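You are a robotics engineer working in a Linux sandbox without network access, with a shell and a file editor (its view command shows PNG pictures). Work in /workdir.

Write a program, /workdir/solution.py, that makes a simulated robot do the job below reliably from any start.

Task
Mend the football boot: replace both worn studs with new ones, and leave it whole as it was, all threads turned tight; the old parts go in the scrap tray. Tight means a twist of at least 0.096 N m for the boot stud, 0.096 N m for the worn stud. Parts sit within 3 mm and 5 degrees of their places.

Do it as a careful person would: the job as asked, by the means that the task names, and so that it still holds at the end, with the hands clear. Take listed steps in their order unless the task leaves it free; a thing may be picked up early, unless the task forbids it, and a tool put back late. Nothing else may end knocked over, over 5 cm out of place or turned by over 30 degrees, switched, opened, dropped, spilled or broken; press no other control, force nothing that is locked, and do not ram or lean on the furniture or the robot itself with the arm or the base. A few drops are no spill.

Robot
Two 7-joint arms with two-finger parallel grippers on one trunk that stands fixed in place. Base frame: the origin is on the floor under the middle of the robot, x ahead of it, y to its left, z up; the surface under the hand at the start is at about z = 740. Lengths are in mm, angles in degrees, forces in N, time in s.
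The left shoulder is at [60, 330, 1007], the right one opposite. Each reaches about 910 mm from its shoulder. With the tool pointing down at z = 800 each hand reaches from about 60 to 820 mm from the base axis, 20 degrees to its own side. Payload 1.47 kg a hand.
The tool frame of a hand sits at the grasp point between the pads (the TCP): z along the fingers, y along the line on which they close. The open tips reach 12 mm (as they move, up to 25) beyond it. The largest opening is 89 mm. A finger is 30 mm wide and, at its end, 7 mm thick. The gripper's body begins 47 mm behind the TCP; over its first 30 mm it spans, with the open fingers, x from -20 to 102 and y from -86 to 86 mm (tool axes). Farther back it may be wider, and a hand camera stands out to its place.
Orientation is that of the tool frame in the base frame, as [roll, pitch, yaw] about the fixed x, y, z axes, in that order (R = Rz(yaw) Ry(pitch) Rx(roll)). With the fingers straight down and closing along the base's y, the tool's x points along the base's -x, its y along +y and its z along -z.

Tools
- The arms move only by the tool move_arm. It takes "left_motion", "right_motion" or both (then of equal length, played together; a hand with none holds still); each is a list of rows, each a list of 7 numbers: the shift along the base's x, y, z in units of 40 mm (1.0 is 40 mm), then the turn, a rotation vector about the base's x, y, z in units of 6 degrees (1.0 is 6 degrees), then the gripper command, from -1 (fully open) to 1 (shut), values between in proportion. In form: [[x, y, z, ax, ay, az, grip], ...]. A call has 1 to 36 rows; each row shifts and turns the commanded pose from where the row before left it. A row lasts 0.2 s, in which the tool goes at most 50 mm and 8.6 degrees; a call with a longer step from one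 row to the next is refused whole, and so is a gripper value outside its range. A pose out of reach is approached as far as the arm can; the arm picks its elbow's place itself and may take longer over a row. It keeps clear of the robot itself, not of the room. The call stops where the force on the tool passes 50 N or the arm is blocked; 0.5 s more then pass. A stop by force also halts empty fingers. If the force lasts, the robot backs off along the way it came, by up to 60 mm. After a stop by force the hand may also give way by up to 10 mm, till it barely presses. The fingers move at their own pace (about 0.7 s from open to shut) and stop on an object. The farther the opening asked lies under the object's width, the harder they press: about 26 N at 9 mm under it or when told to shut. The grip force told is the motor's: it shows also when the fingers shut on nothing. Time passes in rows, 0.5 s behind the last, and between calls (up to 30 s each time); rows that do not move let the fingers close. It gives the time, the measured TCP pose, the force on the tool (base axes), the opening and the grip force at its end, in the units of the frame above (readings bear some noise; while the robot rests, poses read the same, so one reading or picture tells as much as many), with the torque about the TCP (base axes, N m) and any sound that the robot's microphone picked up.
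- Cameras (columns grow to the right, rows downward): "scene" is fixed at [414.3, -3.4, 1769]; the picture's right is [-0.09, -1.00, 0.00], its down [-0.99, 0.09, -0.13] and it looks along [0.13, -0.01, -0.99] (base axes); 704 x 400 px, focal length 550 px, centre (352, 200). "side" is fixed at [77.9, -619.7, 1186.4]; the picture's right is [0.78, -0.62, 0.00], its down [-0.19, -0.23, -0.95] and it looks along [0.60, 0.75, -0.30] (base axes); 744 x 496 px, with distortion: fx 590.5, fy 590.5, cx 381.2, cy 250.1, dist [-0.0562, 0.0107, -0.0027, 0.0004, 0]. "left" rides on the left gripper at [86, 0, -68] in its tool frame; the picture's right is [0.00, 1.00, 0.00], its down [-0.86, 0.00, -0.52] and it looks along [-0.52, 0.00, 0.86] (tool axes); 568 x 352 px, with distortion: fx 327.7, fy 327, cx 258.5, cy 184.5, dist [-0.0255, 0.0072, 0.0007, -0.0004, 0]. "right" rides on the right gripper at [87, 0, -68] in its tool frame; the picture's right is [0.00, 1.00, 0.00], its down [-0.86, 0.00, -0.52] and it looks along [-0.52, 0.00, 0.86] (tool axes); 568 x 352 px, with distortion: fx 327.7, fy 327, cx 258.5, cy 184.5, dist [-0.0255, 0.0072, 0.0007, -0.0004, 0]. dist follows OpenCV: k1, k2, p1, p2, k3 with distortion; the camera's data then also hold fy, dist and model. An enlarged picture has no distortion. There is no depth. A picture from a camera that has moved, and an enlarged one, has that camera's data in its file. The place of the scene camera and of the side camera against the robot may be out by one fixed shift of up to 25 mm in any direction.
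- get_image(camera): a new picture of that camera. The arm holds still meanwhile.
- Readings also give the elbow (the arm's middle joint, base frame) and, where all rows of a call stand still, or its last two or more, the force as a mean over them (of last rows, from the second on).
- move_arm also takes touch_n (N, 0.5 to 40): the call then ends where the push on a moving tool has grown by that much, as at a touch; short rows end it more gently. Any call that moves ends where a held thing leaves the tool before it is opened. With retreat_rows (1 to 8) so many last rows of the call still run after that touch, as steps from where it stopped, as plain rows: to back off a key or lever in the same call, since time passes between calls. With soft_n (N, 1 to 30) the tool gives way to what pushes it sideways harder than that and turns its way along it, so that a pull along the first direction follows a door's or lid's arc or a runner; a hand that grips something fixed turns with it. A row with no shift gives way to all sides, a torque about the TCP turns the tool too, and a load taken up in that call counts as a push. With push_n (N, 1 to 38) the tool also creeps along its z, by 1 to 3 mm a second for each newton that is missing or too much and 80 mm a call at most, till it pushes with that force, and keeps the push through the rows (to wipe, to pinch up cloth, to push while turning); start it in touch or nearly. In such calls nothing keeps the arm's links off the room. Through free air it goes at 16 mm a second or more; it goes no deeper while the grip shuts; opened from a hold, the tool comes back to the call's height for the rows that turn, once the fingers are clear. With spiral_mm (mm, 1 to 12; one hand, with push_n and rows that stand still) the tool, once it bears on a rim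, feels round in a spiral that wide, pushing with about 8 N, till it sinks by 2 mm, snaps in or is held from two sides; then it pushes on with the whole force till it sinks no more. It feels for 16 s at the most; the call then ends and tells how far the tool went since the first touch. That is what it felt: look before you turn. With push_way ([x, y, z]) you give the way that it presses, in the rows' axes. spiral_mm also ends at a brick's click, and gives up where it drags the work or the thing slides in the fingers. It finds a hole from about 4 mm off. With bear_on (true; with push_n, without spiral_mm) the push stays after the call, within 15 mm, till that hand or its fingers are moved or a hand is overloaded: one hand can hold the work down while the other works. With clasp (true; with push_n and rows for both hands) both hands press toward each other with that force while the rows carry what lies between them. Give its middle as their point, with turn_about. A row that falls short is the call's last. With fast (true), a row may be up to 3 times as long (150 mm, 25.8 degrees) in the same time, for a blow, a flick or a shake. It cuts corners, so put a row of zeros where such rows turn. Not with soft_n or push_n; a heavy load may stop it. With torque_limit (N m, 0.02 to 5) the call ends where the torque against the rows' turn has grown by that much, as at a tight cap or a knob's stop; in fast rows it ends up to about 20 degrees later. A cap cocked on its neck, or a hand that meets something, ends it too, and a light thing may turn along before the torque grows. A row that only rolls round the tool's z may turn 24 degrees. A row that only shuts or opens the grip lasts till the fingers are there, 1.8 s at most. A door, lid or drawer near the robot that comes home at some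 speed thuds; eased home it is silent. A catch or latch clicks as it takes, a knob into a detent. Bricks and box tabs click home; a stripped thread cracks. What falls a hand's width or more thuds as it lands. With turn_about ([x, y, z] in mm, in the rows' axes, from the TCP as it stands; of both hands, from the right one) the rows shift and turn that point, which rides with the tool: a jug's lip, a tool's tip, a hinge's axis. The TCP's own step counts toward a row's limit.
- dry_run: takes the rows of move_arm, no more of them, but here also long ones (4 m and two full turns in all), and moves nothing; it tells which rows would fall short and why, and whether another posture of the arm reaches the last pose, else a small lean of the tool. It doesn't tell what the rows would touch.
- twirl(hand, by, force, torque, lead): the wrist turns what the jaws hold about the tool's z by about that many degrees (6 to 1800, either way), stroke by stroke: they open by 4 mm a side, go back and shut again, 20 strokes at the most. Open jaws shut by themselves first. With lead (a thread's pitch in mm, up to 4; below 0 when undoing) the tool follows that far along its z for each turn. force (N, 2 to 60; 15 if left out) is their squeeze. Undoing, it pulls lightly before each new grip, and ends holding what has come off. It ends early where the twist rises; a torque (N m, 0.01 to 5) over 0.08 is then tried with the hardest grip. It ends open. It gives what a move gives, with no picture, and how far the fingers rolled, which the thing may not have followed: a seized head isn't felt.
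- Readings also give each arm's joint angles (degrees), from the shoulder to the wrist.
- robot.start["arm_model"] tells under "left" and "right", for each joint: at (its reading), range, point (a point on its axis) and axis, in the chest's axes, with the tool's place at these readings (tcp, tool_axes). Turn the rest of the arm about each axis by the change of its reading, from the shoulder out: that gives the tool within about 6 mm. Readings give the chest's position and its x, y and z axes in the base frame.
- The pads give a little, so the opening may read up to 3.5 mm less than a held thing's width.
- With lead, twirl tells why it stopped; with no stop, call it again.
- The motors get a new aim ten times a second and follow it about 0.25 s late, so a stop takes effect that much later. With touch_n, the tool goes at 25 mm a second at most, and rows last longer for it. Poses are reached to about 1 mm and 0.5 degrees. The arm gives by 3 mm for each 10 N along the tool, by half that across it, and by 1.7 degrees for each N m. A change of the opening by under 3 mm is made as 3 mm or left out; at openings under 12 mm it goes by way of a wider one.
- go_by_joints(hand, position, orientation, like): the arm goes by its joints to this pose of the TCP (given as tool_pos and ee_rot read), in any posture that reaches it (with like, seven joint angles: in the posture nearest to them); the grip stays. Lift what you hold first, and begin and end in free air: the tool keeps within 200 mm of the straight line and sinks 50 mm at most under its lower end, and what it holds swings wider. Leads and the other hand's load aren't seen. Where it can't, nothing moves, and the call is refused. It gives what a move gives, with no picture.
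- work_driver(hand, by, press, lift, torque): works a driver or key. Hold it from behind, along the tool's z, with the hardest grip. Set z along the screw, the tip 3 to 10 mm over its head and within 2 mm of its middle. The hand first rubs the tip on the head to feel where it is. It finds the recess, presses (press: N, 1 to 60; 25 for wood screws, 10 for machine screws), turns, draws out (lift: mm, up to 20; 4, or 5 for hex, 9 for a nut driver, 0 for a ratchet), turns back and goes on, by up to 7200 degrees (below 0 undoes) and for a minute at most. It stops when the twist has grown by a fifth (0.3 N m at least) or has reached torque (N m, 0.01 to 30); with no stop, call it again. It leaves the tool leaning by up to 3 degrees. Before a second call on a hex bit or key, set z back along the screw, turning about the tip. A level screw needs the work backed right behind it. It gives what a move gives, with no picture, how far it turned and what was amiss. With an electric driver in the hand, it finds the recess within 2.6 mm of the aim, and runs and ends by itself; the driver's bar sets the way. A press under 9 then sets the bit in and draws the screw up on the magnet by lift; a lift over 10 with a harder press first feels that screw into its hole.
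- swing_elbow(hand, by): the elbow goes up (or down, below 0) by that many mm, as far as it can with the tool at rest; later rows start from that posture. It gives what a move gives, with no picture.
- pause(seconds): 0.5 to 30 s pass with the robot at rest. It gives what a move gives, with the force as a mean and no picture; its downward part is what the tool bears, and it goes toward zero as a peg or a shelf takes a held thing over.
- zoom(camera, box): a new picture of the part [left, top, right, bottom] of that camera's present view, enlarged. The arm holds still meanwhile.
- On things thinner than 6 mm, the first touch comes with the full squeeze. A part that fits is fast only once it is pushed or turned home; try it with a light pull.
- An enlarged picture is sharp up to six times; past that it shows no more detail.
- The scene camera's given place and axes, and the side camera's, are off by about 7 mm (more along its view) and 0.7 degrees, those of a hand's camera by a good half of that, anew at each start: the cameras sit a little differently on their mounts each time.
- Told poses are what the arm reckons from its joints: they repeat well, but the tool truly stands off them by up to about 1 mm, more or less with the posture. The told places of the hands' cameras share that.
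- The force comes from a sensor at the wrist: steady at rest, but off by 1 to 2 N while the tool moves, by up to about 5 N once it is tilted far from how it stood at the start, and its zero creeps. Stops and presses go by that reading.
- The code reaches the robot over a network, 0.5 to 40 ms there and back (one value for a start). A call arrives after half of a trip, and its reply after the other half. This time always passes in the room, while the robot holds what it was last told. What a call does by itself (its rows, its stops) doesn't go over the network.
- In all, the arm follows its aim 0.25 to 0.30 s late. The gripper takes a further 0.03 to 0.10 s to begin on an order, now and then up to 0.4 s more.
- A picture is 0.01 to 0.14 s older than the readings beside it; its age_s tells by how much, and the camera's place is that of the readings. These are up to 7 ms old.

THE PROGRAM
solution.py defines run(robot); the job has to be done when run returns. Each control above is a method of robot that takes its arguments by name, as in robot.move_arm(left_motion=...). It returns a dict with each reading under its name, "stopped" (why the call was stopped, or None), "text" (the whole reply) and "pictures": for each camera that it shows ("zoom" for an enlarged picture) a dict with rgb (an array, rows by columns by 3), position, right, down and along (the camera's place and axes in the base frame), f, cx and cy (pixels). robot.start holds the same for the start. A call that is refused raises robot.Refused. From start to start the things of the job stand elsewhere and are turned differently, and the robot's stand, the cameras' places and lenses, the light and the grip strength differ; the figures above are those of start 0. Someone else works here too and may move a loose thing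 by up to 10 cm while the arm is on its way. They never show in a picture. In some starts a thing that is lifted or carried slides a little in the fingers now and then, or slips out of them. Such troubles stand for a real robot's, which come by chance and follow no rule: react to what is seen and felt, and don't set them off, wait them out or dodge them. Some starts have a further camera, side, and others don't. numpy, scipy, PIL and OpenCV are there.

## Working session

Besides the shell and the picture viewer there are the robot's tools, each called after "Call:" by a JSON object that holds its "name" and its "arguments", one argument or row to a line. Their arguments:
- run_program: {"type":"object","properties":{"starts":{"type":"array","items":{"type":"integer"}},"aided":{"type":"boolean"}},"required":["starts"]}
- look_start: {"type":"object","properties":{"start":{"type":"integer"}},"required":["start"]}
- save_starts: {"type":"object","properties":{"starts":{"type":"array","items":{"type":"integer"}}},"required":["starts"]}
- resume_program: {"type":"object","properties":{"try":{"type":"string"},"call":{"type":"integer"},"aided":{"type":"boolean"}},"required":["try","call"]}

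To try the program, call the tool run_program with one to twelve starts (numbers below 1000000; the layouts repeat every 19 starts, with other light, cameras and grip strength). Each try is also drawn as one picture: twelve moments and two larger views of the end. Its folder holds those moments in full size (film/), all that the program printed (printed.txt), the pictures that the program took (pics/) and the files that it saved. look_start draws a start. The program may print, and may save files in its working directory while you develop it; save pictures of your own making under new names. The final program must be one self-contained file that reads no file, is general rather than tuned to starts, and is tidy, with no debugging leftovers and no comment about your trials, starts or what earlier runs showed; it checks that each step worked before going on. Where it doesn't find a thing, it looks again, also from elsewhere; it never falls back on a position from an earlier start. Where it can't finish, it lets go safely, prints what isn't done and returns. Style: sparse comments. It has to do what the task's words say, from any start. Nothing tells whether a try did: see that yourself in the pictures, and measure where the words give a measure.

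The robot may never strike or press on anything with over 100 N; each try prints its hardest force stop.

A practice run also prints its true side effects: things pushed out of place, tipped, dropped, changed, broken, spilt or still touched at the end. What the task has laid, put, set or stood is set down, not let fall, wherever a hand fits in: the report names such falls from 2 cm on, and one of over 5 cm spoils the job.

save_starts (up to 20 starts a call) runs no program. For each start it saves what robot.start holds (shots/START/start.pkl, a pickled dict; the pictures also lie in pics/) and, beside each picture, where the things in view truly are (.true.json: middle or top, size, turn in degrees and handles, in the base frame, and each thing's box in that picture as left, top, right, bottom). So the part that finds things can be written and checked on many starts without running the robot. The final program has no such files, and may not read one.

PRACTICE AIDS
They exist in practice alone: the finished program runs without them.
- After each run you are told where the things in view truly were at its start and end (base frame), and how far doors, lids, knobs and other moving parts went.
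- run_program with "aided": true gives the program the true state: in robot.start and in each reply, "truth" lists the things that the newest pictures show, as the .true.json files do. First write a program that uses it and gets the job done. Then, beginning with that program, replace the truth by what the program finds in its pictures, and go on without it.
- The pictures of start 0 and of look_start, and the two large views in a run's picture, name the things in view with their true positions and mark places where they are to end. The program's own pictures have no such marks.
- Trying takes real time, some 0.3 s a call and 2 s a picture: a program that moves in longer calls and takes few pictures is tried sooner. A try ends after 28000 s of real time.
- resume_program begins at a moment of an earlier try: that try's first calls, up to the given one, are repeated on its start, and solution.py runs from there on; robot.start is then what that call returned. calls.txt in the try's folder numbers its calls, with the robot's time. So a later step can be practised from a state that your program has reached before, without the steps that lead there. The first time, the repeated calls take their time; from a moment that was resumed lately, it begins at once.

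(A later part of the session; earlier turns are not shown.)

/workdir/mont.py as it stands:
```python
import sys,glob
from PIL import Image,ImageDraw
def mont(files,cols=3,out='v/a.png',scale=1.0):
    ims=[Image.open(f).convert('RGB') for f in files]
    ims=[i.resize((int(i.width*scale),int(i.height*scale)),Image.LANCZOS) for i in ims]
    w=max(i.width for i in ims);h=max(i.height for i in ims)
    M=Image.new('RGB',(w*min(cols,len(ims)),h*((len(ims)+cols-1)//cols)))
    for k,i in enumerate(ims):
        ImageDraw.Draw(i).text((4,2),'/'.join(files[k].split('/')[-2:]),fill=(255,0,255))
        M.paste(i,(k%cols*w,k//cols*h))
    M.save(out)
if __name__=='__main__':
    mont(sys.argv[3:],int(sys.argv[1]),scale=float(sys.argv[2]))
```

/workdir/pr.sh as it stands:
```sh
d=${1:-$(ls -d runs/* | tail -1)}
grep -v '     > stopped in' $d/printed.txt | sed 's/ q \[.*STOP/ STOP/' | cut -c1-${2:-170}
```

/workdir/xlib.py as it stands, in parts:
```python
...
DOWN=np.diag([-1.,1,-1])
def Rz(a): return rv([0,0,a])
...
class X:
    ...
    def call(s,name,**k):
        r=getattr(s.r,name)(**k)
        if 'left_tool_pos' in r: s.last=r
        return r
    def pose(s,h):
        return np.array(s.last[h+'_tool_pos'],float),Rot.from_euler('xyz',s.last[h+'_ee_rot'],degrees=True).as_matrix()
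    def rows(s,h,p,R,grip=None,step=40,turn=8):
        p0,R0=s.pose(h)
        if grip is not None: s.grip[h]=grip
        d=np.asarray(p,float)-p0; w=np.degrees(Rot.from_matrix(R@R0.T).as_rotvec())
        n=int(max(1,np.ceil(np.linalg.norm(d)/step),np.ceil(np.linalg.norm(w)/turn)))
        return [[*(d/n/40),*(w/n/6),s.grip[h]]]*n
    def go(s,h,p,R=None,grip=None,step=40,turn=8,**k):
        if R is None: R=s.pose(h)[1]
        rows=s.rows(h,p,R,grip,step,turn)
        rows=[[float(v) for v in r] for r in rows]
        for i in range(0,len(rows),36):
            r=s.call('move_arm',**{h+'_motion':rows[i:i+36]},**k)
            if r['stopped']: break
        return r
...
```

```bash
cd /workdir; sh pr.sh runs/009_start0 330 | head -64
```

```text
-- 0 0 0
over [0.3 0.4 4.9] F [0.3, 0.1, 0.4] M [-0.02, 0.04, 0.02] 16.9  []
touch [0.1 0.1 0. ] F [0.0, 0.3, 0.3] M [-0.01, 0.0, 0.01] 16.9 stopped in row []
    T [([586.0, 98.0, 901.0], -160.0, 0)]
probe [0.1 0.1 0. ] F [0.0, -0.6, 0.2] M [-0.03, 0.02, 0.0] 16.9 stopped in row []
back [0.1 0.1 0. ] F [-0.1, -0.3, 0.6] M [-0.03, -0.01, 0.0] 16.9  []
lift [0.2 0.1 0.3] F [0.2, 0.4, 0.3] M [-0.06, 0.03, 0.01] 16.9 stopped in row []
    T [([586.0, 98.0, 901.0], -160.0, 0)]
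-- 1.8 0 0
over [ 2.2 -0.2  5.4] F [0.0, 0.1, 0.6] M [-0.02, -0.01, 0.0] 16.9  []
touch [ 1.1 -0.7  1. ] F [-2.5, -0.2, 0.0] M [-0.04, 0.08, 0.01] 16.9 stopped in row []
    T [([587.0, 98.0, 902.0], -160.0, 1)]
probe [ 0.8 -0.4  0.1] F [-2.9, 0.2, -0.3] M [-0.02, 0.07, 0.0] 16.9 stopped in row []
back [ 0.8 -0.4  0.1] F [-2.6, 0.0, -2.8] M [-0.04, 0.01, 0.0] 16.9  []
lift [ 2.5 -0.4 12.4] F [-0.1, 0.4, 0.1] M [-0.07, -0.01, 0.01] 16.9  []
    T [([588.0, 98.0, 913.0], -160.0, 0)]
-- 2.5 0 0
over [1.8 0.2 4.6] F [0.4, 0.1, 0.3] M [-0.02, 0.05, 0.0] 16.9  []
touch [ 1.  -0.6  0.2] F [-0.8, -0.4, -1.6] M [-0.06, 0.04, 0.01] 16.9 stopped in row []
    T [([586.0, 98.0, 901.0], -160.0, 0)]
probe [ 1.  -0.6  0.2] F [-3.2, 0.0, -1.0] M [-0.04, 0.01, 0.0] 16.9 stopped in row []
back [ 1.  -0.6  0.2] F [-2.7, 0.0, -1.2] M [-0.06, 0.05, 0.01] 16.9  []
lift [ 2.3  0.  11.7] F [0.0, 0.2, 0.0] M [-0.03, -0.01, 0.0] 16.9  []
    T [([587.0, 99.0, 912.0], -160.0, 0)]
-- 0 5 0
over [ 0.6 -0.4  5.7] F [0.0, 0.0, 0.3] M [-0.01, 0.0, 0.01] 16.9  []
touch [ 0.4 -0.   0.4] F [-0.1, 0.6, 0.4] M [-0.11, 0.02, 0.0] 16.9 stopped in row []
    T [([586.0, 98.0, 901.0], -160.0, 0)]
probe [ 0.5 -0.   0.4] F [-0.3, -0.3, 0.3] M [-0.12, -0.03, 0.01] 16.9 stopped in row []
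back [ 0.5 -0.   0.4] F [-0.2, 0.0, 0.3] M [-0.1, -0.02, 0.01] 16.9  []
lift [0.7 0.  0.7] F [0.3, 0.2, 0.2] M [-0.04, 0.05, 0.0] 16.9 stopped in row []
    T [([586.0, 98.0, 901.0], -160.0, 0)]
-- 0 10 0
over [-0.3 -0.1  4.4] F [0.3, -0.2, 0.4] M [0.02, 0.04, 0.01] 16.9  []
touch [-0.2 -0.   1. ] F [0.2, 0.2, 0.6] M [-0.05, 0.03, 0.0] 16.9 stopped in row []
    T [([586.0, 98.0, 902.0], -160.0, 5)]
probe [-0.4  0.4  0.7] F [-1.3, -0.3, -0.4] M [-0.1, -0.05, 0.0] 16.9 stopped in row []
back [-0.4  0.4  0.7] F [-1.6, 0.2, -0.7] M [-0.09, 0.0, 0.0] 16.9  []
lift [-0.2  0.5  1. ] F [-0.1, 0.1, 0.5] M [-0.05, -0.02, 0.0] 16.9 stopped in row []
    T [([586.0, 99.0, 901.0], -160.0, 1)]
-- 0 15 0
over [-1.   0.2  4.6] F [-0.2, 0.1, 0.0] M [-0.03, -0.03, 0.0] 16.9  []
touch [-0.4  0.6  0.5] F [-0.1, 0.7, 0.5] M [-0.11, -0.01, 0.01] 16.9 stopped in row []
    T [([586.0, 98.0, 901.0], -160.0, 0)]
probe [-0.4  0.6  0.5] F [0.2, -0.5, 0.5] M [-0.1, 0.02, 0.01] 16.9 stopped in row []
back [-0.4  0.6  0.5] F [0.0, -0.1, 0.4] M [-0.1, 0.0, 0.01] 16.9  []
lift [-0.3  0.7  0.7] F [0.1, 0.2, 0.5] M [-0.06, 0.01, 0.01] 16.9 stopped in row []
    T [([586.0, 98.0, 901.0], -160.0, 0)]
-- 3.5 0 5
over [3.5 0.4 4.6] F [0.1, 0.0, 0.0] M [-0.01, 0.02, 0.01] 16.9  []
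touch [3.6 0.5 1. ] F [0.2, -0.1, 1.3] M [0.0, 0.03, 0.0] 16.9 stopped in row []
spiral [ 0.9 -1.   0.2] F [0.9, 0.5, 0.8] M [-0.04, -0.01, 0.01] 16.9 stopped in row []
 t 256.3 [586.8, 96.6, 925.9] [-179.8, 0.5, 139.5] F [0.9, 0.5, 0.8] M [-0.04, -0.01, 0.01] gap 16.9 25.6 STOP stopped in row 2 (left hand): it sank and bears again, or is held from two sides; the commanded pose is now the measured one
     > the left tool went since the first touch: [-2.9, -1.3, -0.6]
    T [([586.0, 98.0, 901.0], -161.0, 0)]
probe [ 1.1 -0.5  0.2] F [0.7, -0.9, 0.3] M [-0.04, 0.04, 0.01] 16.9 stopped in row []
back [ 1.2 -0.5  0.2] F [0.2, -0.5, 0.4] M [-0.05, 0.01, 0.01] 16.9  []
lift [ 0.6 -1.4 11.1] F [0.0, -0.3, 0.1] M [0.03, 0.0, 0.01] 16.9  []
    T [([586.0, 98.0, 912.0], -161.0, 0)]
-- 0 0 5
over [-0.4 -0.2  4.7] F [0.0, 0.1, 0.6] M [-0.02, 0.01, 0.01] 16.9  []
touch [ 0.4 -0.4  0.3] F [0.8, 0.2, 0.5] M [-0.03, 0.08, 0.0] 16.9 stopped in row []
spiral [ 0.6 -0.4  0.3] F [1.3, -0.2, 0.6] M [-0.06, 0.04, 0.02] 16.9 stopped in row []
 t 270.5 [586.1, 97.3, 926.0] [179.9, 1.1, 140.0] F [1.3, -0.2, 0.6] M [-0.06, 0.04, 0.02] gap 16.9 26.1 STOP stopped in row 2 (left hand): it sank and bears again, or is held from two sides; the commanded pose is now the measured one
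```

```bash
cd /workdir; cat > e7.py <<'E'
def run(robot):
    x=X(robot)
    mount={}
    for h in ('left','right'):
        c=robot.start['pictures'][h]; p,R=x.pose(h)
        mount[h]=(R.T@(c['position']-p),R.T@np.array([c['right'],c['down'],c['along']]).T,c)
    T={}
    def note(r):
        for t in r.get('truth',[]): T[(t['name'],tuple(t.get('centre',t.get('top'))))]=t
    note(robot.start)
    D={'start':{k:v for k,v in robot.start.items() if k!='pictures'},'mount':{h:(m[0],m[1],{k:v for k,v in m[2].items() if k!='rgb'}) for h,m in mount.items()},'shots':[]}
    def shot(h,name,box=None,P=None,size=None):
        if box is None:
            p,R=x.pose(h); c=mount[h][2]; d=(R@mount[h][1]).T@(np.asarray(P,float)-p-R@mount[h][0])
            u=c['cx']+c['f']*d[0]/d[2]; v=c['cy']+c['f']*d[1]/d[2]; w=max(47.4,c['f']*size/d[2]/2); hh=w*352/568
            u=np.clip(u,w,568-w); v=np.clip(v,hh,352-hh)
            box=[int(u-w),int(v-hh),int(u+w),int(v+hh)]
        r=robot.zoom(camera=h,box=box); note(r)
        D['shots'].append(dict(h=h,name=name,pic=r['pictures']['zoom'],P=P,read={k:v for k,v in x.last.items() if k.startswith(h)}))
    def both(pl,pr):
        a=x.rows('left',pl,DOWN); b=x.rows('right',pr,DOWN); n=max(len(a),len(b))
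        f=lambda r:[[float(v*len(r)/n) for v in r[0][:6]]+[-1]]*n
        x.call('move_arm',left_motion=f(a),right_motion=f(b))
    both([480,150,1200],[480,-150,1200])
    for h in ('left','right'): shot(h,'survey',[0,0,568,352])
    shot('right','survey2',P=[620,-250,745],size=480)
    both([340,250,900],[340,-250,900])
    for h in ('left','right'): shot(h,'fingers',[70,140,450,352])
    both([380,380,1050],[450,-250,1000])
    loose=[k[1] for k in T if k[0]=='boot stud' and k[1][2]<800]
    on=sorted([k[1] for k in T if 'stud'==k[0][-4:] and k[1][2]>800],key=lambda c:c[1])
    for c in loose:
        c=np.array(c)
        for yaw,back in ((0,50),(-50,20)):
            R=Rz(yaw)@DOWN
            x.go('right',[*(c+R[:,0]*back+[-10,0,0])[:2],950],R); shot('right','loose',P=c,size=70)
    x.go('right',x.pose('right')[0]*[1,1,0]+[0,0,980],DOWN)
    c=np.array(min(on[:2]))
    for yaw in (0,-100,-200):
        x.go('right',[c[0],c[1],955],Rz(yaw)@DOWN); shot('right','cal',P=c,size=45)
    x.go('right',[420,-330,1050])
    c=np.array(min(on[-2:]))
    x.go('left',[c[0],c[1],1000])
    for yaw in (0,100,200):
        x.go('left',[c[0],c[1],950],Rz(yaw)@DOWN); shot('left','cal',P=c,size=45)
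    D['truth']=list(T.values())
    pickle.dump(D,open('data.pkl','wb'))
    print(len(D['shots']),len(loose))
E
cat xlib.py e7.py > solution.py
```

```text
(no output)
```

Call:
{"name": "run_program", "arguments": {
  "starts": [0,1,2,3,4,5,8,9,11,15,17,18],
  "aided": true
}}

```text
start 0: the program ran to its end; ended at 39 s after 31 calls; force stops 0; side effects: none; picture: runs/010_start0/film.png
truly, at the start (base frame, mm): boot stud middle [647.0, -283.0, 749.0], turned -146.0 degrees; boot stud middle [629.0, 98.0, 899.0], turned -90.0 degrees; boot stud middle [577.0, -27.0, 899.0], turned -90.0 degrees; boot stud middle [638.0, -168.0, 748.0], turned -4.0 degrees; boot stud middle [584.0, -83.0, 899.0], turned -90.0 degrees; boot stud middle [640.0, -83.0, 899.0], turned -90.0 degrees; worn stud middle [586.0, 98.0, 896.0], turned -90.0 degrees; worn stud middle [639.0, -27.0, 896.0], turned -90.0 degrees; scrap tray top [635.0, 245.0, 744.0], turned -120.0 degrees; football boot middle [608.0, 1.0, 816.0], turned -90.0 degrees
truly, at the end (base frame, mm): boot stud middle [647.0, -283.0, 749.0], turned -146.0 degrees; boot stud middle [629.0, 98.0, 899.0], turned -90.0 degrees; boot stud middle [577.0, -27.0, 899.0], turned -90.0 degrees; boot stud middle [638.0, -168.0, 748.0], turned -4.0 degrees; boot stud middle [584.0, -83.0, 899.0], turned -90.0 degrees; boot stud middle [640.0, -83.0, 899.0], turned -90.0 degrees; worn stud middle [586.0, 98.0, 896.0], turned -90.0 degrees; worn stud middle [639.0, -27.0, 896.0], turned -90.0 degrees; scrap tray top [635.0, 245.0, 744.0], turned -120.0 degrees; football boot middle [608.0, 1.0, 816.0], turned -90.0 degrees; scrap tray middle [635.0, 245.0, 752.0], turned -120.0 degrees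; boot stud leaflet middle [834.0, -61.0, 873.0], turned -95.0 degrees; stud block middle [619.0, -227.0, 749.0], turned -94.0 degrees
15 2

start 1: the program ran to its end; ended at 38 s after 31 calls; force stops 0; side effects: none; picture: runs/010_start1/film.png
truly, at the start (base frame, mm): boot stud middle [712.0, -246.0, 749.0], turned -73.0 degrees; boot stud middle [679.0, 48.0, 899.0], turned -90.0 degrees; boot stud middle [627.0, -77.0, 899.0], turned -90.0 degrees; boot stud middle [581.0, -288.0, 748.0], turned -119.0 degrees; boot stud middle [634.0, -133.0, 899.0], turned -90.0 degrees; boot stud middle [690.0, -133.0, 899.0], turned -90.0 degrees; worn stud middle [636.0, 48.0, 896.0], turned -90.0 degrees; worn stud middle [689.0, -77.0, 896.0], turned -90.0 degrees; scrap tray top [649.0, 202.0, 744.0], turned -91.0 degrees
truly, at the end (base frame, mm): boot stud middle [712.0, -246.0, 749.0], turned -73.0 degrees; boot stud middle [679.0, 48.0, 899.0], turned -90.0 degrees; boot stud middle [627.0, -77.0, 899.0], turned -90.0 degrees; boot stud middle [581.0, -288.0, 748.0], turned -119.0 degrees; boot stud middle [634.0, -133.0, 899.0], turned -90.0 degrees; boot stud middle [690.0, -133.0, 899.0], turned -90.0 degrees; worn stud middle [636.0, 48.0, 896.0], turned -90.0 degrees; worn stud middle [689.0, -77.0, 896.0], turned -90.0 degrees; scrap tray top [649.0, 202.0, 744.0], turned -91.0 degrees; football boot middle [658.0, -49.0, 816.0], turned -90.0 degrees; boot stud leaflet middle [865.0, 35.0, 873.0], turned -95.0 degrees; scrap tray middle [649.0, 202.0, 752.0], turned -91.0 degrees; stud block middle [661.0, -295.0, 749.0], turned -102.0 degrees
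15 2

start 2: the program ran to its end; ended at 37 s after 31 calls; force stops 0; side effects: none; picture: runs/010_start2/film.png
truly, at the start (base frame, mm): boot stud middle [572.0, -234.0, 764.0], turned 96.0 degrees; boot stud middle [629.0, 98.0, 899.0], turned -90.0 degrees; boot stud middle [577.0, -27.0, 899.0], turned -90.0 degrees; boot stud middle [688.0, -192.0, 749.0], turned 51.0 degrees; boot stud middle [584.0, -83.0, 899.0], turned -90.0 degrees; boot stud middle [640.0, -83.0, 899.0], turned -90.0 degrees; worn stud middle [586.0, 98.0, 896.0], turned -90.0 degrees; worn stud middle [639.0, -27.0, 896.0], turned -90.0 degrees; scrap tray top [634.0, 242.0, 744.0], turned -98.0 degrees; stud block middle [602.0, -231.0, 749.0], turned -84.0 degrees; football boot middle [608.0, 1.0, 816.0], turned -90.0 degrees
truly, at the end (base frame, mm): boot stud middle [572.0, -234.0, 764.0], turned 96.0 degrees; boot stud middle [629.0, 98.0, 899.0], turned -90.0 degrees; boot stud middle [577.0, -27.0, 899.0], turned -90.0 degrees; boot stud middle [688.0, -192.0, 749.0], turned 51.0 degrees; boot stud middle [584.0, -83.0, 899.0], turned -90.0 degrees; boot stud middle [640.0, -83.0, 899.0], turned -90.0 degrees; worn stud middle [586.0, 98.0, 896.0], turned -90.0 degrees; worn stud middle [639.0, -27.0, 896.0], turned -90.0 degrees; scrap tray top [634.0, 242.0, 744.0], turned -98.0 degrees; football boot middle [608.0, 1.0, 816.0], turned -90.0 degrees; scrap tray middle [634.0, 242.0, 752.0], turned -98.0 degrees; boot stud leaflet middle [852.0, -51.0, 873.0], turned -98.0 degrees; stud block middle [602.0, -231.0, 749.0], turned -84.0 degrees
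15 2

start 3: the program ran to its end; ended at 38 s after 31 calls; force stops 0; side effects: none; picture: runs/010_start3/film.png
truly, at the start (base frame, mm): boot stud middle [628.0, -230.0, 764.0], turned 90.0 degrees; boot stud middle [679.0, 98.0, 899.0], turned -90.0 degrees; boot stud middle [627.0, -27.0, 899.0], turned -90.0 degrees; boot stud middle [728.0, -197.0, 751.0], turned -164.0 degrees; boot stud middle [634.0, -83.0, 899.0], turned -90.0 degrees; boot stud middle [690.0, -83.0, 899.0], turned -90.0 degrees; worn stud middle [636.0, 98.0, 896.0], turned -90.0 degrees; worn stud middle [689.0, -27.0, 896.0], turned -90.0 degrees; scrap tray top [722.0, 261.0, 744.0], turned -94.0 degrees; stud block middle [658.0, -230.0, 749.0], turned -90.0 degrees; football boot middle [658.0, 1.0, 816.0], turned -90.0 degrees
truly, at the end (base frame, mm): boot stud middle [628.0, -230.0, 764.0], turned 90.0 degrees; boot stud middle [679.0, 98.0, 899.0], turned -90.0 degrees; boot stud middle [627.0, -27.0, 899.0], turned -90.0 degrees; boot stud middle [728.0, -197.0, 751.0], turned -164.0 degrees; boot stud middle [634.0, -83.0, 899.0], turned -90.0 degrees; boot stud middle [690.0, -83.0, 899.0], turned -90.0 degrees; worn stud middle [636.0, 98.0, 896.0], turned -90.0 degrees; worn stud middle [689.0, -27.0, 896.0], turned -90.0 degrees; scrap tray top [722.0, 261.0, 744.0], turned -94.0 degrees; football boot middle [658.0, 1.0, 816.0], turned -90.0 degrees; scrap tray middle [722.0, 261.0, 752.0], turned -94.0 degrees; boot stud leaflet middle [905.0, 93.0, 873.0], turned -91.0 degrees; stud block middle [658.0, -230.0, 749.0], turned -90.0 degrees
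15 2

start 4: the program ran to its end; ended at 38 s after 31 calls; force stops 0; side effects: none; picture: runs/010_start4/film.png
truly, at the start (base frame, mm): boot stud middle [587.0, -300.0, 751.0], turned 58.0 degrees; boot stud middle [629.0, 98.0, 899.0], turned -90.0 degrees; boot stud middle [577.0, -27.0, 899.0], turned -90.0 degrees; boot stud middle [629.0, -196.0, 749.0], turned -174.0 degrees; boot stud middle [584.0, -83.0, 899.0], turned -90.0 degrees; boot stud middle [640.0, -83.0, 899.0], turned -90.0 degrees; worn stud middle [586.0, 98.0, 896.0], turned -90.0 degrees; worn stud middle [639.0, -27.0, 896.0], turned -90.0 degrees; scrap tray top [668.0, 209.0, 744.0], turned -92.0 degrees; football boot middle [608.0, 1.0, 816.0], turned -90.0 degrees
truly, at the end (base frame, mm): boot stud middle [587.0, -300.0, 751.0], turned 58.0 degrees; boot stud middle [629.0, 98.0, 899.0], turned -90.0 degrees; boot stud middle [577.0, -27.0, 899.0], turned -90.0 degrees; boot stud middle [629.0, -196.0, 749.0], turned -174.0 degrees; boot stud middle [584.0, -83.0, 899.0], turned -90.0 degrees; boot stud middle [640.0, -83.0, 899.0], turned -90.0 degrees; worn stud middle [586.0, 98.0, 896.0], turned -90.0 degrees; worn stud middle [639.0, -27.0, 896.0], turned -90.0 degrees; scrap tray top [668.0, 209.0, 744.0], turned -92.0 degrees; football boot middle [608.0, 1.0, 816.0], turned -90.0 degrees; scrap tray middle [668.0, 209.0, 752.0], turned -92.0 degrees; boot stud leaflet middle [837.0, -111.0, 873.0], turned -91.0 degrees; stud block middle [600.0, -256.0, 749.0], turned -78.0 degrees
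15 2

start 5: the program ran to its end; ended at 41 s after 31 calls; force stops 0; side effects: none; picture: runs/010_start5/film.png
truly, at the start (base frame, mm): boot stud middle [597.0, -199.0, 749.0], turned -155.0 degrees; boot stud middle [680.0, 48.0, 899.0], turned -90.0 degrees; boot stud middle [627.0, -77.0, 899.0], turned -90.0 degrees; boot stud middle [742.0, -298.0, 749.0], turned -57.0 degrees; boot stud middle [634.0, -133.0, 899.0], turned -90.0 degrees; boot stud middle [690.0, -133.0, 899.0], turned -90.0 degrees; worn stud middle [637.0, 48.0, 896.0], turned -90.0 degrees; worn stud middle [689.0, -77.0, 896.0], turned -90.0 degrees; scrap tray top [689.0, 226.0, 744.0], turned -68.0 degrees
truly, at the end (base frame, mm): boot stud middle [597.0, -199.0, 749.0], turned -155.0 degrees; boot stud middle [680.0, 48.0, 899.0], turned -90.0 degrees; boot stud middle [627.0, -77.0, 899.0], turned -90.0 degrees; boot stud middle [742.0, -298.0, 749.0], turned -57.0 degrees; boot stud middle [634.0, -133.0, 899.0], turned -90.0 degrees; boot stud middle [690.0, -133.0, 899.0], turned -90.0 degrees; worn stud middle [637.0, 48.0, 896.0], turned -90.0 degrees; worn stud middle [689.0, -77.0, 896.0], turned -90.0 degrees; scrap tray top [689.0, 226.0, 744.0], turned -68.0 degrees; football boot middle [658.0, -49.0, 816.0], turned -90.0 degrees; scrap tray middle [689.0, 226.0, 752.0], turned -68.0 degrees; boot stud leaflet middle [883.0, -129.0, 873.0], turned -92.0 degrees; stud block middle [658.0, -280.0, 749.0], turned -89.0 degrees
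15 2

start 8: the program ran to its end; ended at 40 s after 31 calls; force stops 0; side effects: none; picture: runs/010_start8/film.png
truly, at the start (base frame, mm): boot stud middle [600.0, -144.0, 751.0], turned 2.0 degrees; boot stud middle [629.0, 148.0, 899.0], turned -90.0 degrees; boot stud middle [577.0, 23.0, 899.0], turned -90.0 degrees; boot stud middle [519.0, -166.0, 749.0], turned -114.0 degrees; boot stud middle [584.0, -33.0, 899.0], turned -90.0 degrees; boot stud middle [640.0, -33.0, 899.0], turned -90.0 degrees; worn stud middle [586.0, 148.0, 896.0], turned -90.0 degrees; worn stud middle [639.0, 23.0, 896.0], turned -90.0 degrees; scrap tray top [584.0, 292.0, 744.0], turned -84.0 degrees
truly, at the end (base frame, mm): boot stud middle [600.0, -144.0, 751.0], turned 2.0 degrees; boot stud middle [629.0, 148.0, 899.0], turned -90.0 degrees; boot stud middle [577.0, 23.0, 899.0], turned -90.0 degrees; boot stud middle [519.0, -166.0, 749.0], turned -114.0 degrees; boot stud middle [584.0, -33.0, 899.0], turned -90.0 degrees; boot stud middle [640.0, -33.0, 899.0], turned -90.0 degrees; worn stud middle [586.0, 148.0, 896.0], turned -90.0 degrees; worn stud middle [639.0, 23.0, 896.0], turned -90.0 degrees; scrap tray top [584.0, 292.0, 744.0], turned -84.0 degrees; football boot middle [608.0, 51.0, 816.0], turned -90.0 degrees; scrap tray middle [584.0, 292.0, 752.0], turned -84.0 degrees; boot stud leaflet middle [820.0, -70.0, 873.0], turned -94.0 degrees; stud block middle [609.0, -184.0, 749.0], turned -89.0 degrees
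15 2

start 9: the program ran to its end; ended at 41 s after 31 calls; force stops 0; side effects: none; picture: runs/010_start9/film.png
truly, at the start (base frame, mm): boot stud middle [612.0, -284.0, 749.0], turned 2.0 degrees; boot stud middle [629.0, 98.0, 899.0], turned -90.0 degrees; boot stud middle [577.0, -27.0, 899.0], turned -90.0 degrees; boot stud middle [492.0, -190.0, 748.0], turned 125.0 degrees; boot stud middle [584.0, -83.0, 899.0], turned -90.0 degrees; boot stud middle [640.0, -83.0, 899.0], turned -90.0 degrees; worn stud middle [586.0, 98.0, 896.0], turned -90.0 degrees; worn stud middle [639.0, -27.0, 896.0], turned -90.0 degrees; scrap tray top [605.0, 245.0, 744.0], turned -108.0 degrees; football boot middle [608.0, 1.0, 816.0], turned -90.0 degrees; scrap tray middle [605.0, 245.0, 752.0], turned -108.0 degrees
truly, at the end (base frame, mm): boot stud middle [612.0, -284.0, 749.0], turned 2.0 degrees; boot stud middle [629.0, 98.0, 899.0], turned -90.0 degrees; boot stud middle [577.0, -27.0, 899.0], turned -90.0 degrees; boot stud middle [492.0, -190.0, 748.0], turned 125.0 degrees; boot stud middle [584.0, -83.0, 899.0], turned -90.0 degrees; boot stud middle [640.0, -83.0, 899.0], turned -90.0 degrees; worn stud middle [586.0, 98.0, 896.0], turned -90.0 degrees; worn stud middle [639.0, -27.0, 896.0], turned -90.0 degrees; scrap tray top [605.0, 245.0, 744.0], turned -108.0 degrees; football boot middle [608.0, 1.0, 816.0], turned -90.0 degrees; scrap tray middle [605.0, 245.0, 752.0], turned -108.0 degrees; boot stud leaflet middle [866.0, 98.0, 873.0], turned -95.0 degrees; stud block middle [609.0, -228.0, 749.0], turned -88.0 degrees
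15 2

start 11: the program ran to its end; ended at 38 s after 31 calls; force stops 0; side effects: none; picture: runs/010_start11/film.png
truly, at the start (base frame, mm): boot stud middle [726.0, -226.0, 749.0], turned 41.0 degrees; boot stud middle [679.0, 48.0, 899.0], turned -90.0 degrees; boot stud middle [627.0, -77.0, 899.0], turned -90.0 degrees; boot stud middle [685.0, -277.0, 764.0], turned 80.0 degrees; boot stud middle [634.0, -133.0, 899.0], turned -90.0 degrees; boot stud middle [690.0, -133.0, 899.0], turned -90.0 degrees; worn stud middle [636.0, 48.0, 896.0], turned -90.0 degrees; worn stud middle [689.0, -77.0, 896.0], turned -90.0 degrees; scrap tray top [688.0, 190.0, 744.0], turned -84.0 degrees; stud block middle [656.0, -272.0, 749.0], turned -100.0 degrees; football boot middle [658.0, -49.0, 816.0], turned -90.0 degrees
truly, at the end (base frame, mm): boot stud middle [726.0, -226.0, 749.0], turned 41.0 degrees; boot stud middle [679.0, 48.0, 899.0], turned -90.0 degrees; boot stud middle [627.0, -77.0, 899.0], turned -90.0 degrees; boot stud middle [685.0, -277.0, 764.0], turned 80.0 degrees; boot stud middle [634.0, -133.0, 899.0], turned -90.0 degrees; boot stud middle [690.0, -133.0, 899.0], turned -90.0 degrees; worn stud middle [636.0, 48.0, 896.0], turned -90.0 degrees; worn stud middle [689.0, -77.0, 896.0], turned -90.0 degrees; scrap tray top [688.0, 190.0, 744.0], turned -84.0 degrees; football boot middle [658.0, -49.0, 816.0], turned -90.0 degrees; scrap tray middle [688.0, 190.0, 752.0], turned -84.0 degrees; boot stud leaflet middle [914.0, -2.0, 873.0], turned -93.0 degrees; stud block middle [656.0, -272.0, 749.0], turned -100.0 degrees
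15 2

start 15: the program ran to its end; ended at 35 s after 31 calls; force stops 0; side effects: none; picture: runs/010_start15/film.png
truly, at the start (base frame, mm): boot stud middle [539.0, -234.0, 748.0], turned 33.0 degrees; boot stud middle [629.0, 148.0, 899.0], turned -90.0 degrees; boot stud middle [577.0, 23.0, 899.0], turned -90.0 degrees; boot stud middle [676.0, -232.0, 748.0], turned -146.0 degrees; boot stud middle [584.0, -33.0, 899.0], turned -90.0 degrees; boot stud middle [640.0, -33.0, 899.0], turned -90.0 degrees; worn stud middle [586.0, 148.0, 896.0], turned -90.0 degrees; worn stud middle [639.0, 23.0, 896.0], turned -90.0 degrees; scrap tray top [594.0, 291.0, 744.0], turned -70.0 degrees; stud block middle [608.0, -180.0, 749.0], turned -90.0 degrees; football boot middle [608.0, 51.0, 816.0], turned -90.0 degrees
truly, at the end (base frame, mm): boot stud middle [539.0, -234.0, 748.0], turned 33.0 degrees; boot stud middle [629.0, 148.0, 899.0], turned -90.0 degrees; boot stud middle [577.0, 23.0, 899.0], turned -90.0 degrees; boot stud middle [676.0, -232.0, 748.0], turned -146.0 degrees; boot stud middle [584.0, -33.0, 899.0], turned -90.0 degrees; boot stud middle [640.0, -33.0, 899.0], turned -90.0 degrees; worn stud middle [586.0, 148.0, 896.0], turned -90.0 degrees; worn stud middle [639.0, 23.0, 896.0], turned -90.0 degrees; scrap tray top [594.0, 291.0, 744.0], turned -70.0 degrees; football boot middle [608.0, 51.0, 816.0], turned -90.0 degrees; scrap tray middle [594.0, 291.0, 752.0], turned -70.0 degrees; boot stud leaflet middle [825.0, 107.0, 873.0], turned -102.0 degrees; stud block middle [608.0, -180.0, 749.0], turned -90.0 degrees
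15 2

start 17: the program ran to its end; ended at 37 s after 31 calls; force stops 0; side effects: none; picture: runs/010_start17/film.png
truly, at the start (base frame, mm): boot stud middle [575.0, -265.0, 764.0], turned 104.0 degrees; boot stud middle [629.0, 98.0, 899.0], turned -90.0 degrees; boot stud middle [577.0, -27.0, 899.0], turned -90.0 degrees; boot stud middle [569.0, -187.0, 748.0], turned -97.0 degrees; boot stud middle [584.0, -83.0, 899.0], turned -90.0 degrees; boot stud middle [640.0, -83.0, 899.0], turned -90.0 degrees; worn stud middle [586.0, 98.0, 896.0], turned -90.0 degrees; worn stud middle [639.0, -27.0, 896.0], turned -90.0 degrees; scrap tray top [649.0, 251.0, 744.0], turned -64.0 degrees; football boot middle [608.0, 1.0, 816.0], turned -90.0 degrees; scrap tray middle [649.0, 251.0, 752.0], turned -64.0 degrees
truly, at the end (base frame, mm): boot stud middle [575.0, -265.0, 764.0], turned 104.0 degrees; boot stud middle [629.0, 98.0, 899.0], turned -90.0 degrees; boot stud middle [577.0, -27.0, 899.0], turned -90.0 degrees; boot stud middle [569.0, -187.0, 748.0], turned -97.0 degrees; boot stud middle [584.0, -83.0, 899.0], turned -90.0 degrees; boot stud middle [640.0, -83.0, 899.0], turned -90.0 degrees; worn stud middle [586.0, 98.0, 896.0], turned -90.0 degrees; worn stud middle [639.0, -27.0, 896.0], turned -90.0 degrees; scrap tray top [649.0, 251.0, 744.0], turned -64.0 degrees; football boot middle [608.0, 1.0, 816.0], turned -90.0 degrees; scrap tray middle [649.0, 251.0, 752.0], turned -64.0 degrees; boot stud leaflet middle [853.0, 8.0, 873.0], turned -91.0 degrees; stud block middle [604.0, -258.0, 749.0], turned -76.0 degrees
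15 2

start 18: the program ran to its end; ended at 38 s after 31 calls; force stops 0; side effects: none; picture: runs/010_start18/film.png
truly, at the start (base frame, mm): boot stud middle [581.0, -375.0, 749.0], turned -174.0 degrees; boot stud middle [680.0, -2.0, 899.0], turned -90.0 degrees; boot stud middle [627.0, -127.0, 899.0], turned -90.0 degrees; boot stud middle [637.0, -282.0, 749.0], turned -10.0 degrees; boot stud middle [634.0, -183.0, 899.0], turned -90.0 degrees; boot stud middle [690.0, -183.0, 899.0], turned -90.0 degrees; worn stud middle [637.0, -2.0, 896.0], turned -90.0 degrees; worn stud middle [689.0, -127.0, 896.0], turned -90.0 degrees; scrap tray top [660.0, 195.0, 744.0], turned -111.0 degrees; football boot middle [658.0, -99.0, 816.0], turned -90.0 degrees
truly, at the end (base frame, mm): boot stud middle [581.0, -375.0, 749.0], turned -174.0 degrees; boot stud middle [680.0, -2.0, 899.0], turned -90.0 degrees; boot stud middle [627.0, -127.0, 899.0], turned -90.0 degrees; boot stud middle [637.0, -282.0, 749.0], turned -10.0 degrees; boot stud middle [634.0, -183.0, 899.0], turned -90.0 degrees; boot stud middle [690.0, -183.0, 899.0], turned -90.0 degrees; worn stud middle [637.0, -2.0, 896.0], turned -90.0 degrees; worn stud middle [689.0, -127.0, 896.0], turned -90.0 degrees; scrap tray top [660.0, 195.0, 744.0], turned -111.0 degrees; football boot middle [658.0, -99.0, 816.0], turned -90.0 degrees; scrap tray middle [660.0, 195.0, 752.0], turned -111.0 degrees; boot stud leaflet middle [888.0, -184.0, 873.0], turned -86.0 degrees; stud block middle [667.0, -337.0, 749.0], turned -98.0 degrees
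15 2
```

```bash
cd /workdir
python3 - <<'E'
import pickle
from PIL import Image
def M(items,cols,out,sc=1):
    ims=[Image.fromarray(i) for i in items]; ims=[i.resize((int(i.width*sc),int(i.height*sc)),Image.LANCZOS) for i in ims]
    w=max(i.width for i in ims);h=max(i.height for i in ims)
    m=Image.new('RGB',(w*cols,h*((len(ims)+cols-1)//cols)))
    for k,i in enumerate(ims): m.paste(i,(k%cols*w,k//cols*h))
    m.save(out)
D={s:pickle.load(open(f'runs/010_start{s}/data.pkl','rb')) for s in (0,1,2,3,4,5,8,9,11,15,17,18)}
M([D[s]['shots'][i]['pic']['rgb'] for s in (0,3,11,15) for i in (0,1,2)],3,'v/a.png')
M([x['pic']['rgb'][36:316,134:434] for s in D for x in D[s]['shots'] if x['name']=='loose'],8,'v/b.png',0.75)
E
```

```text
(no output)
```

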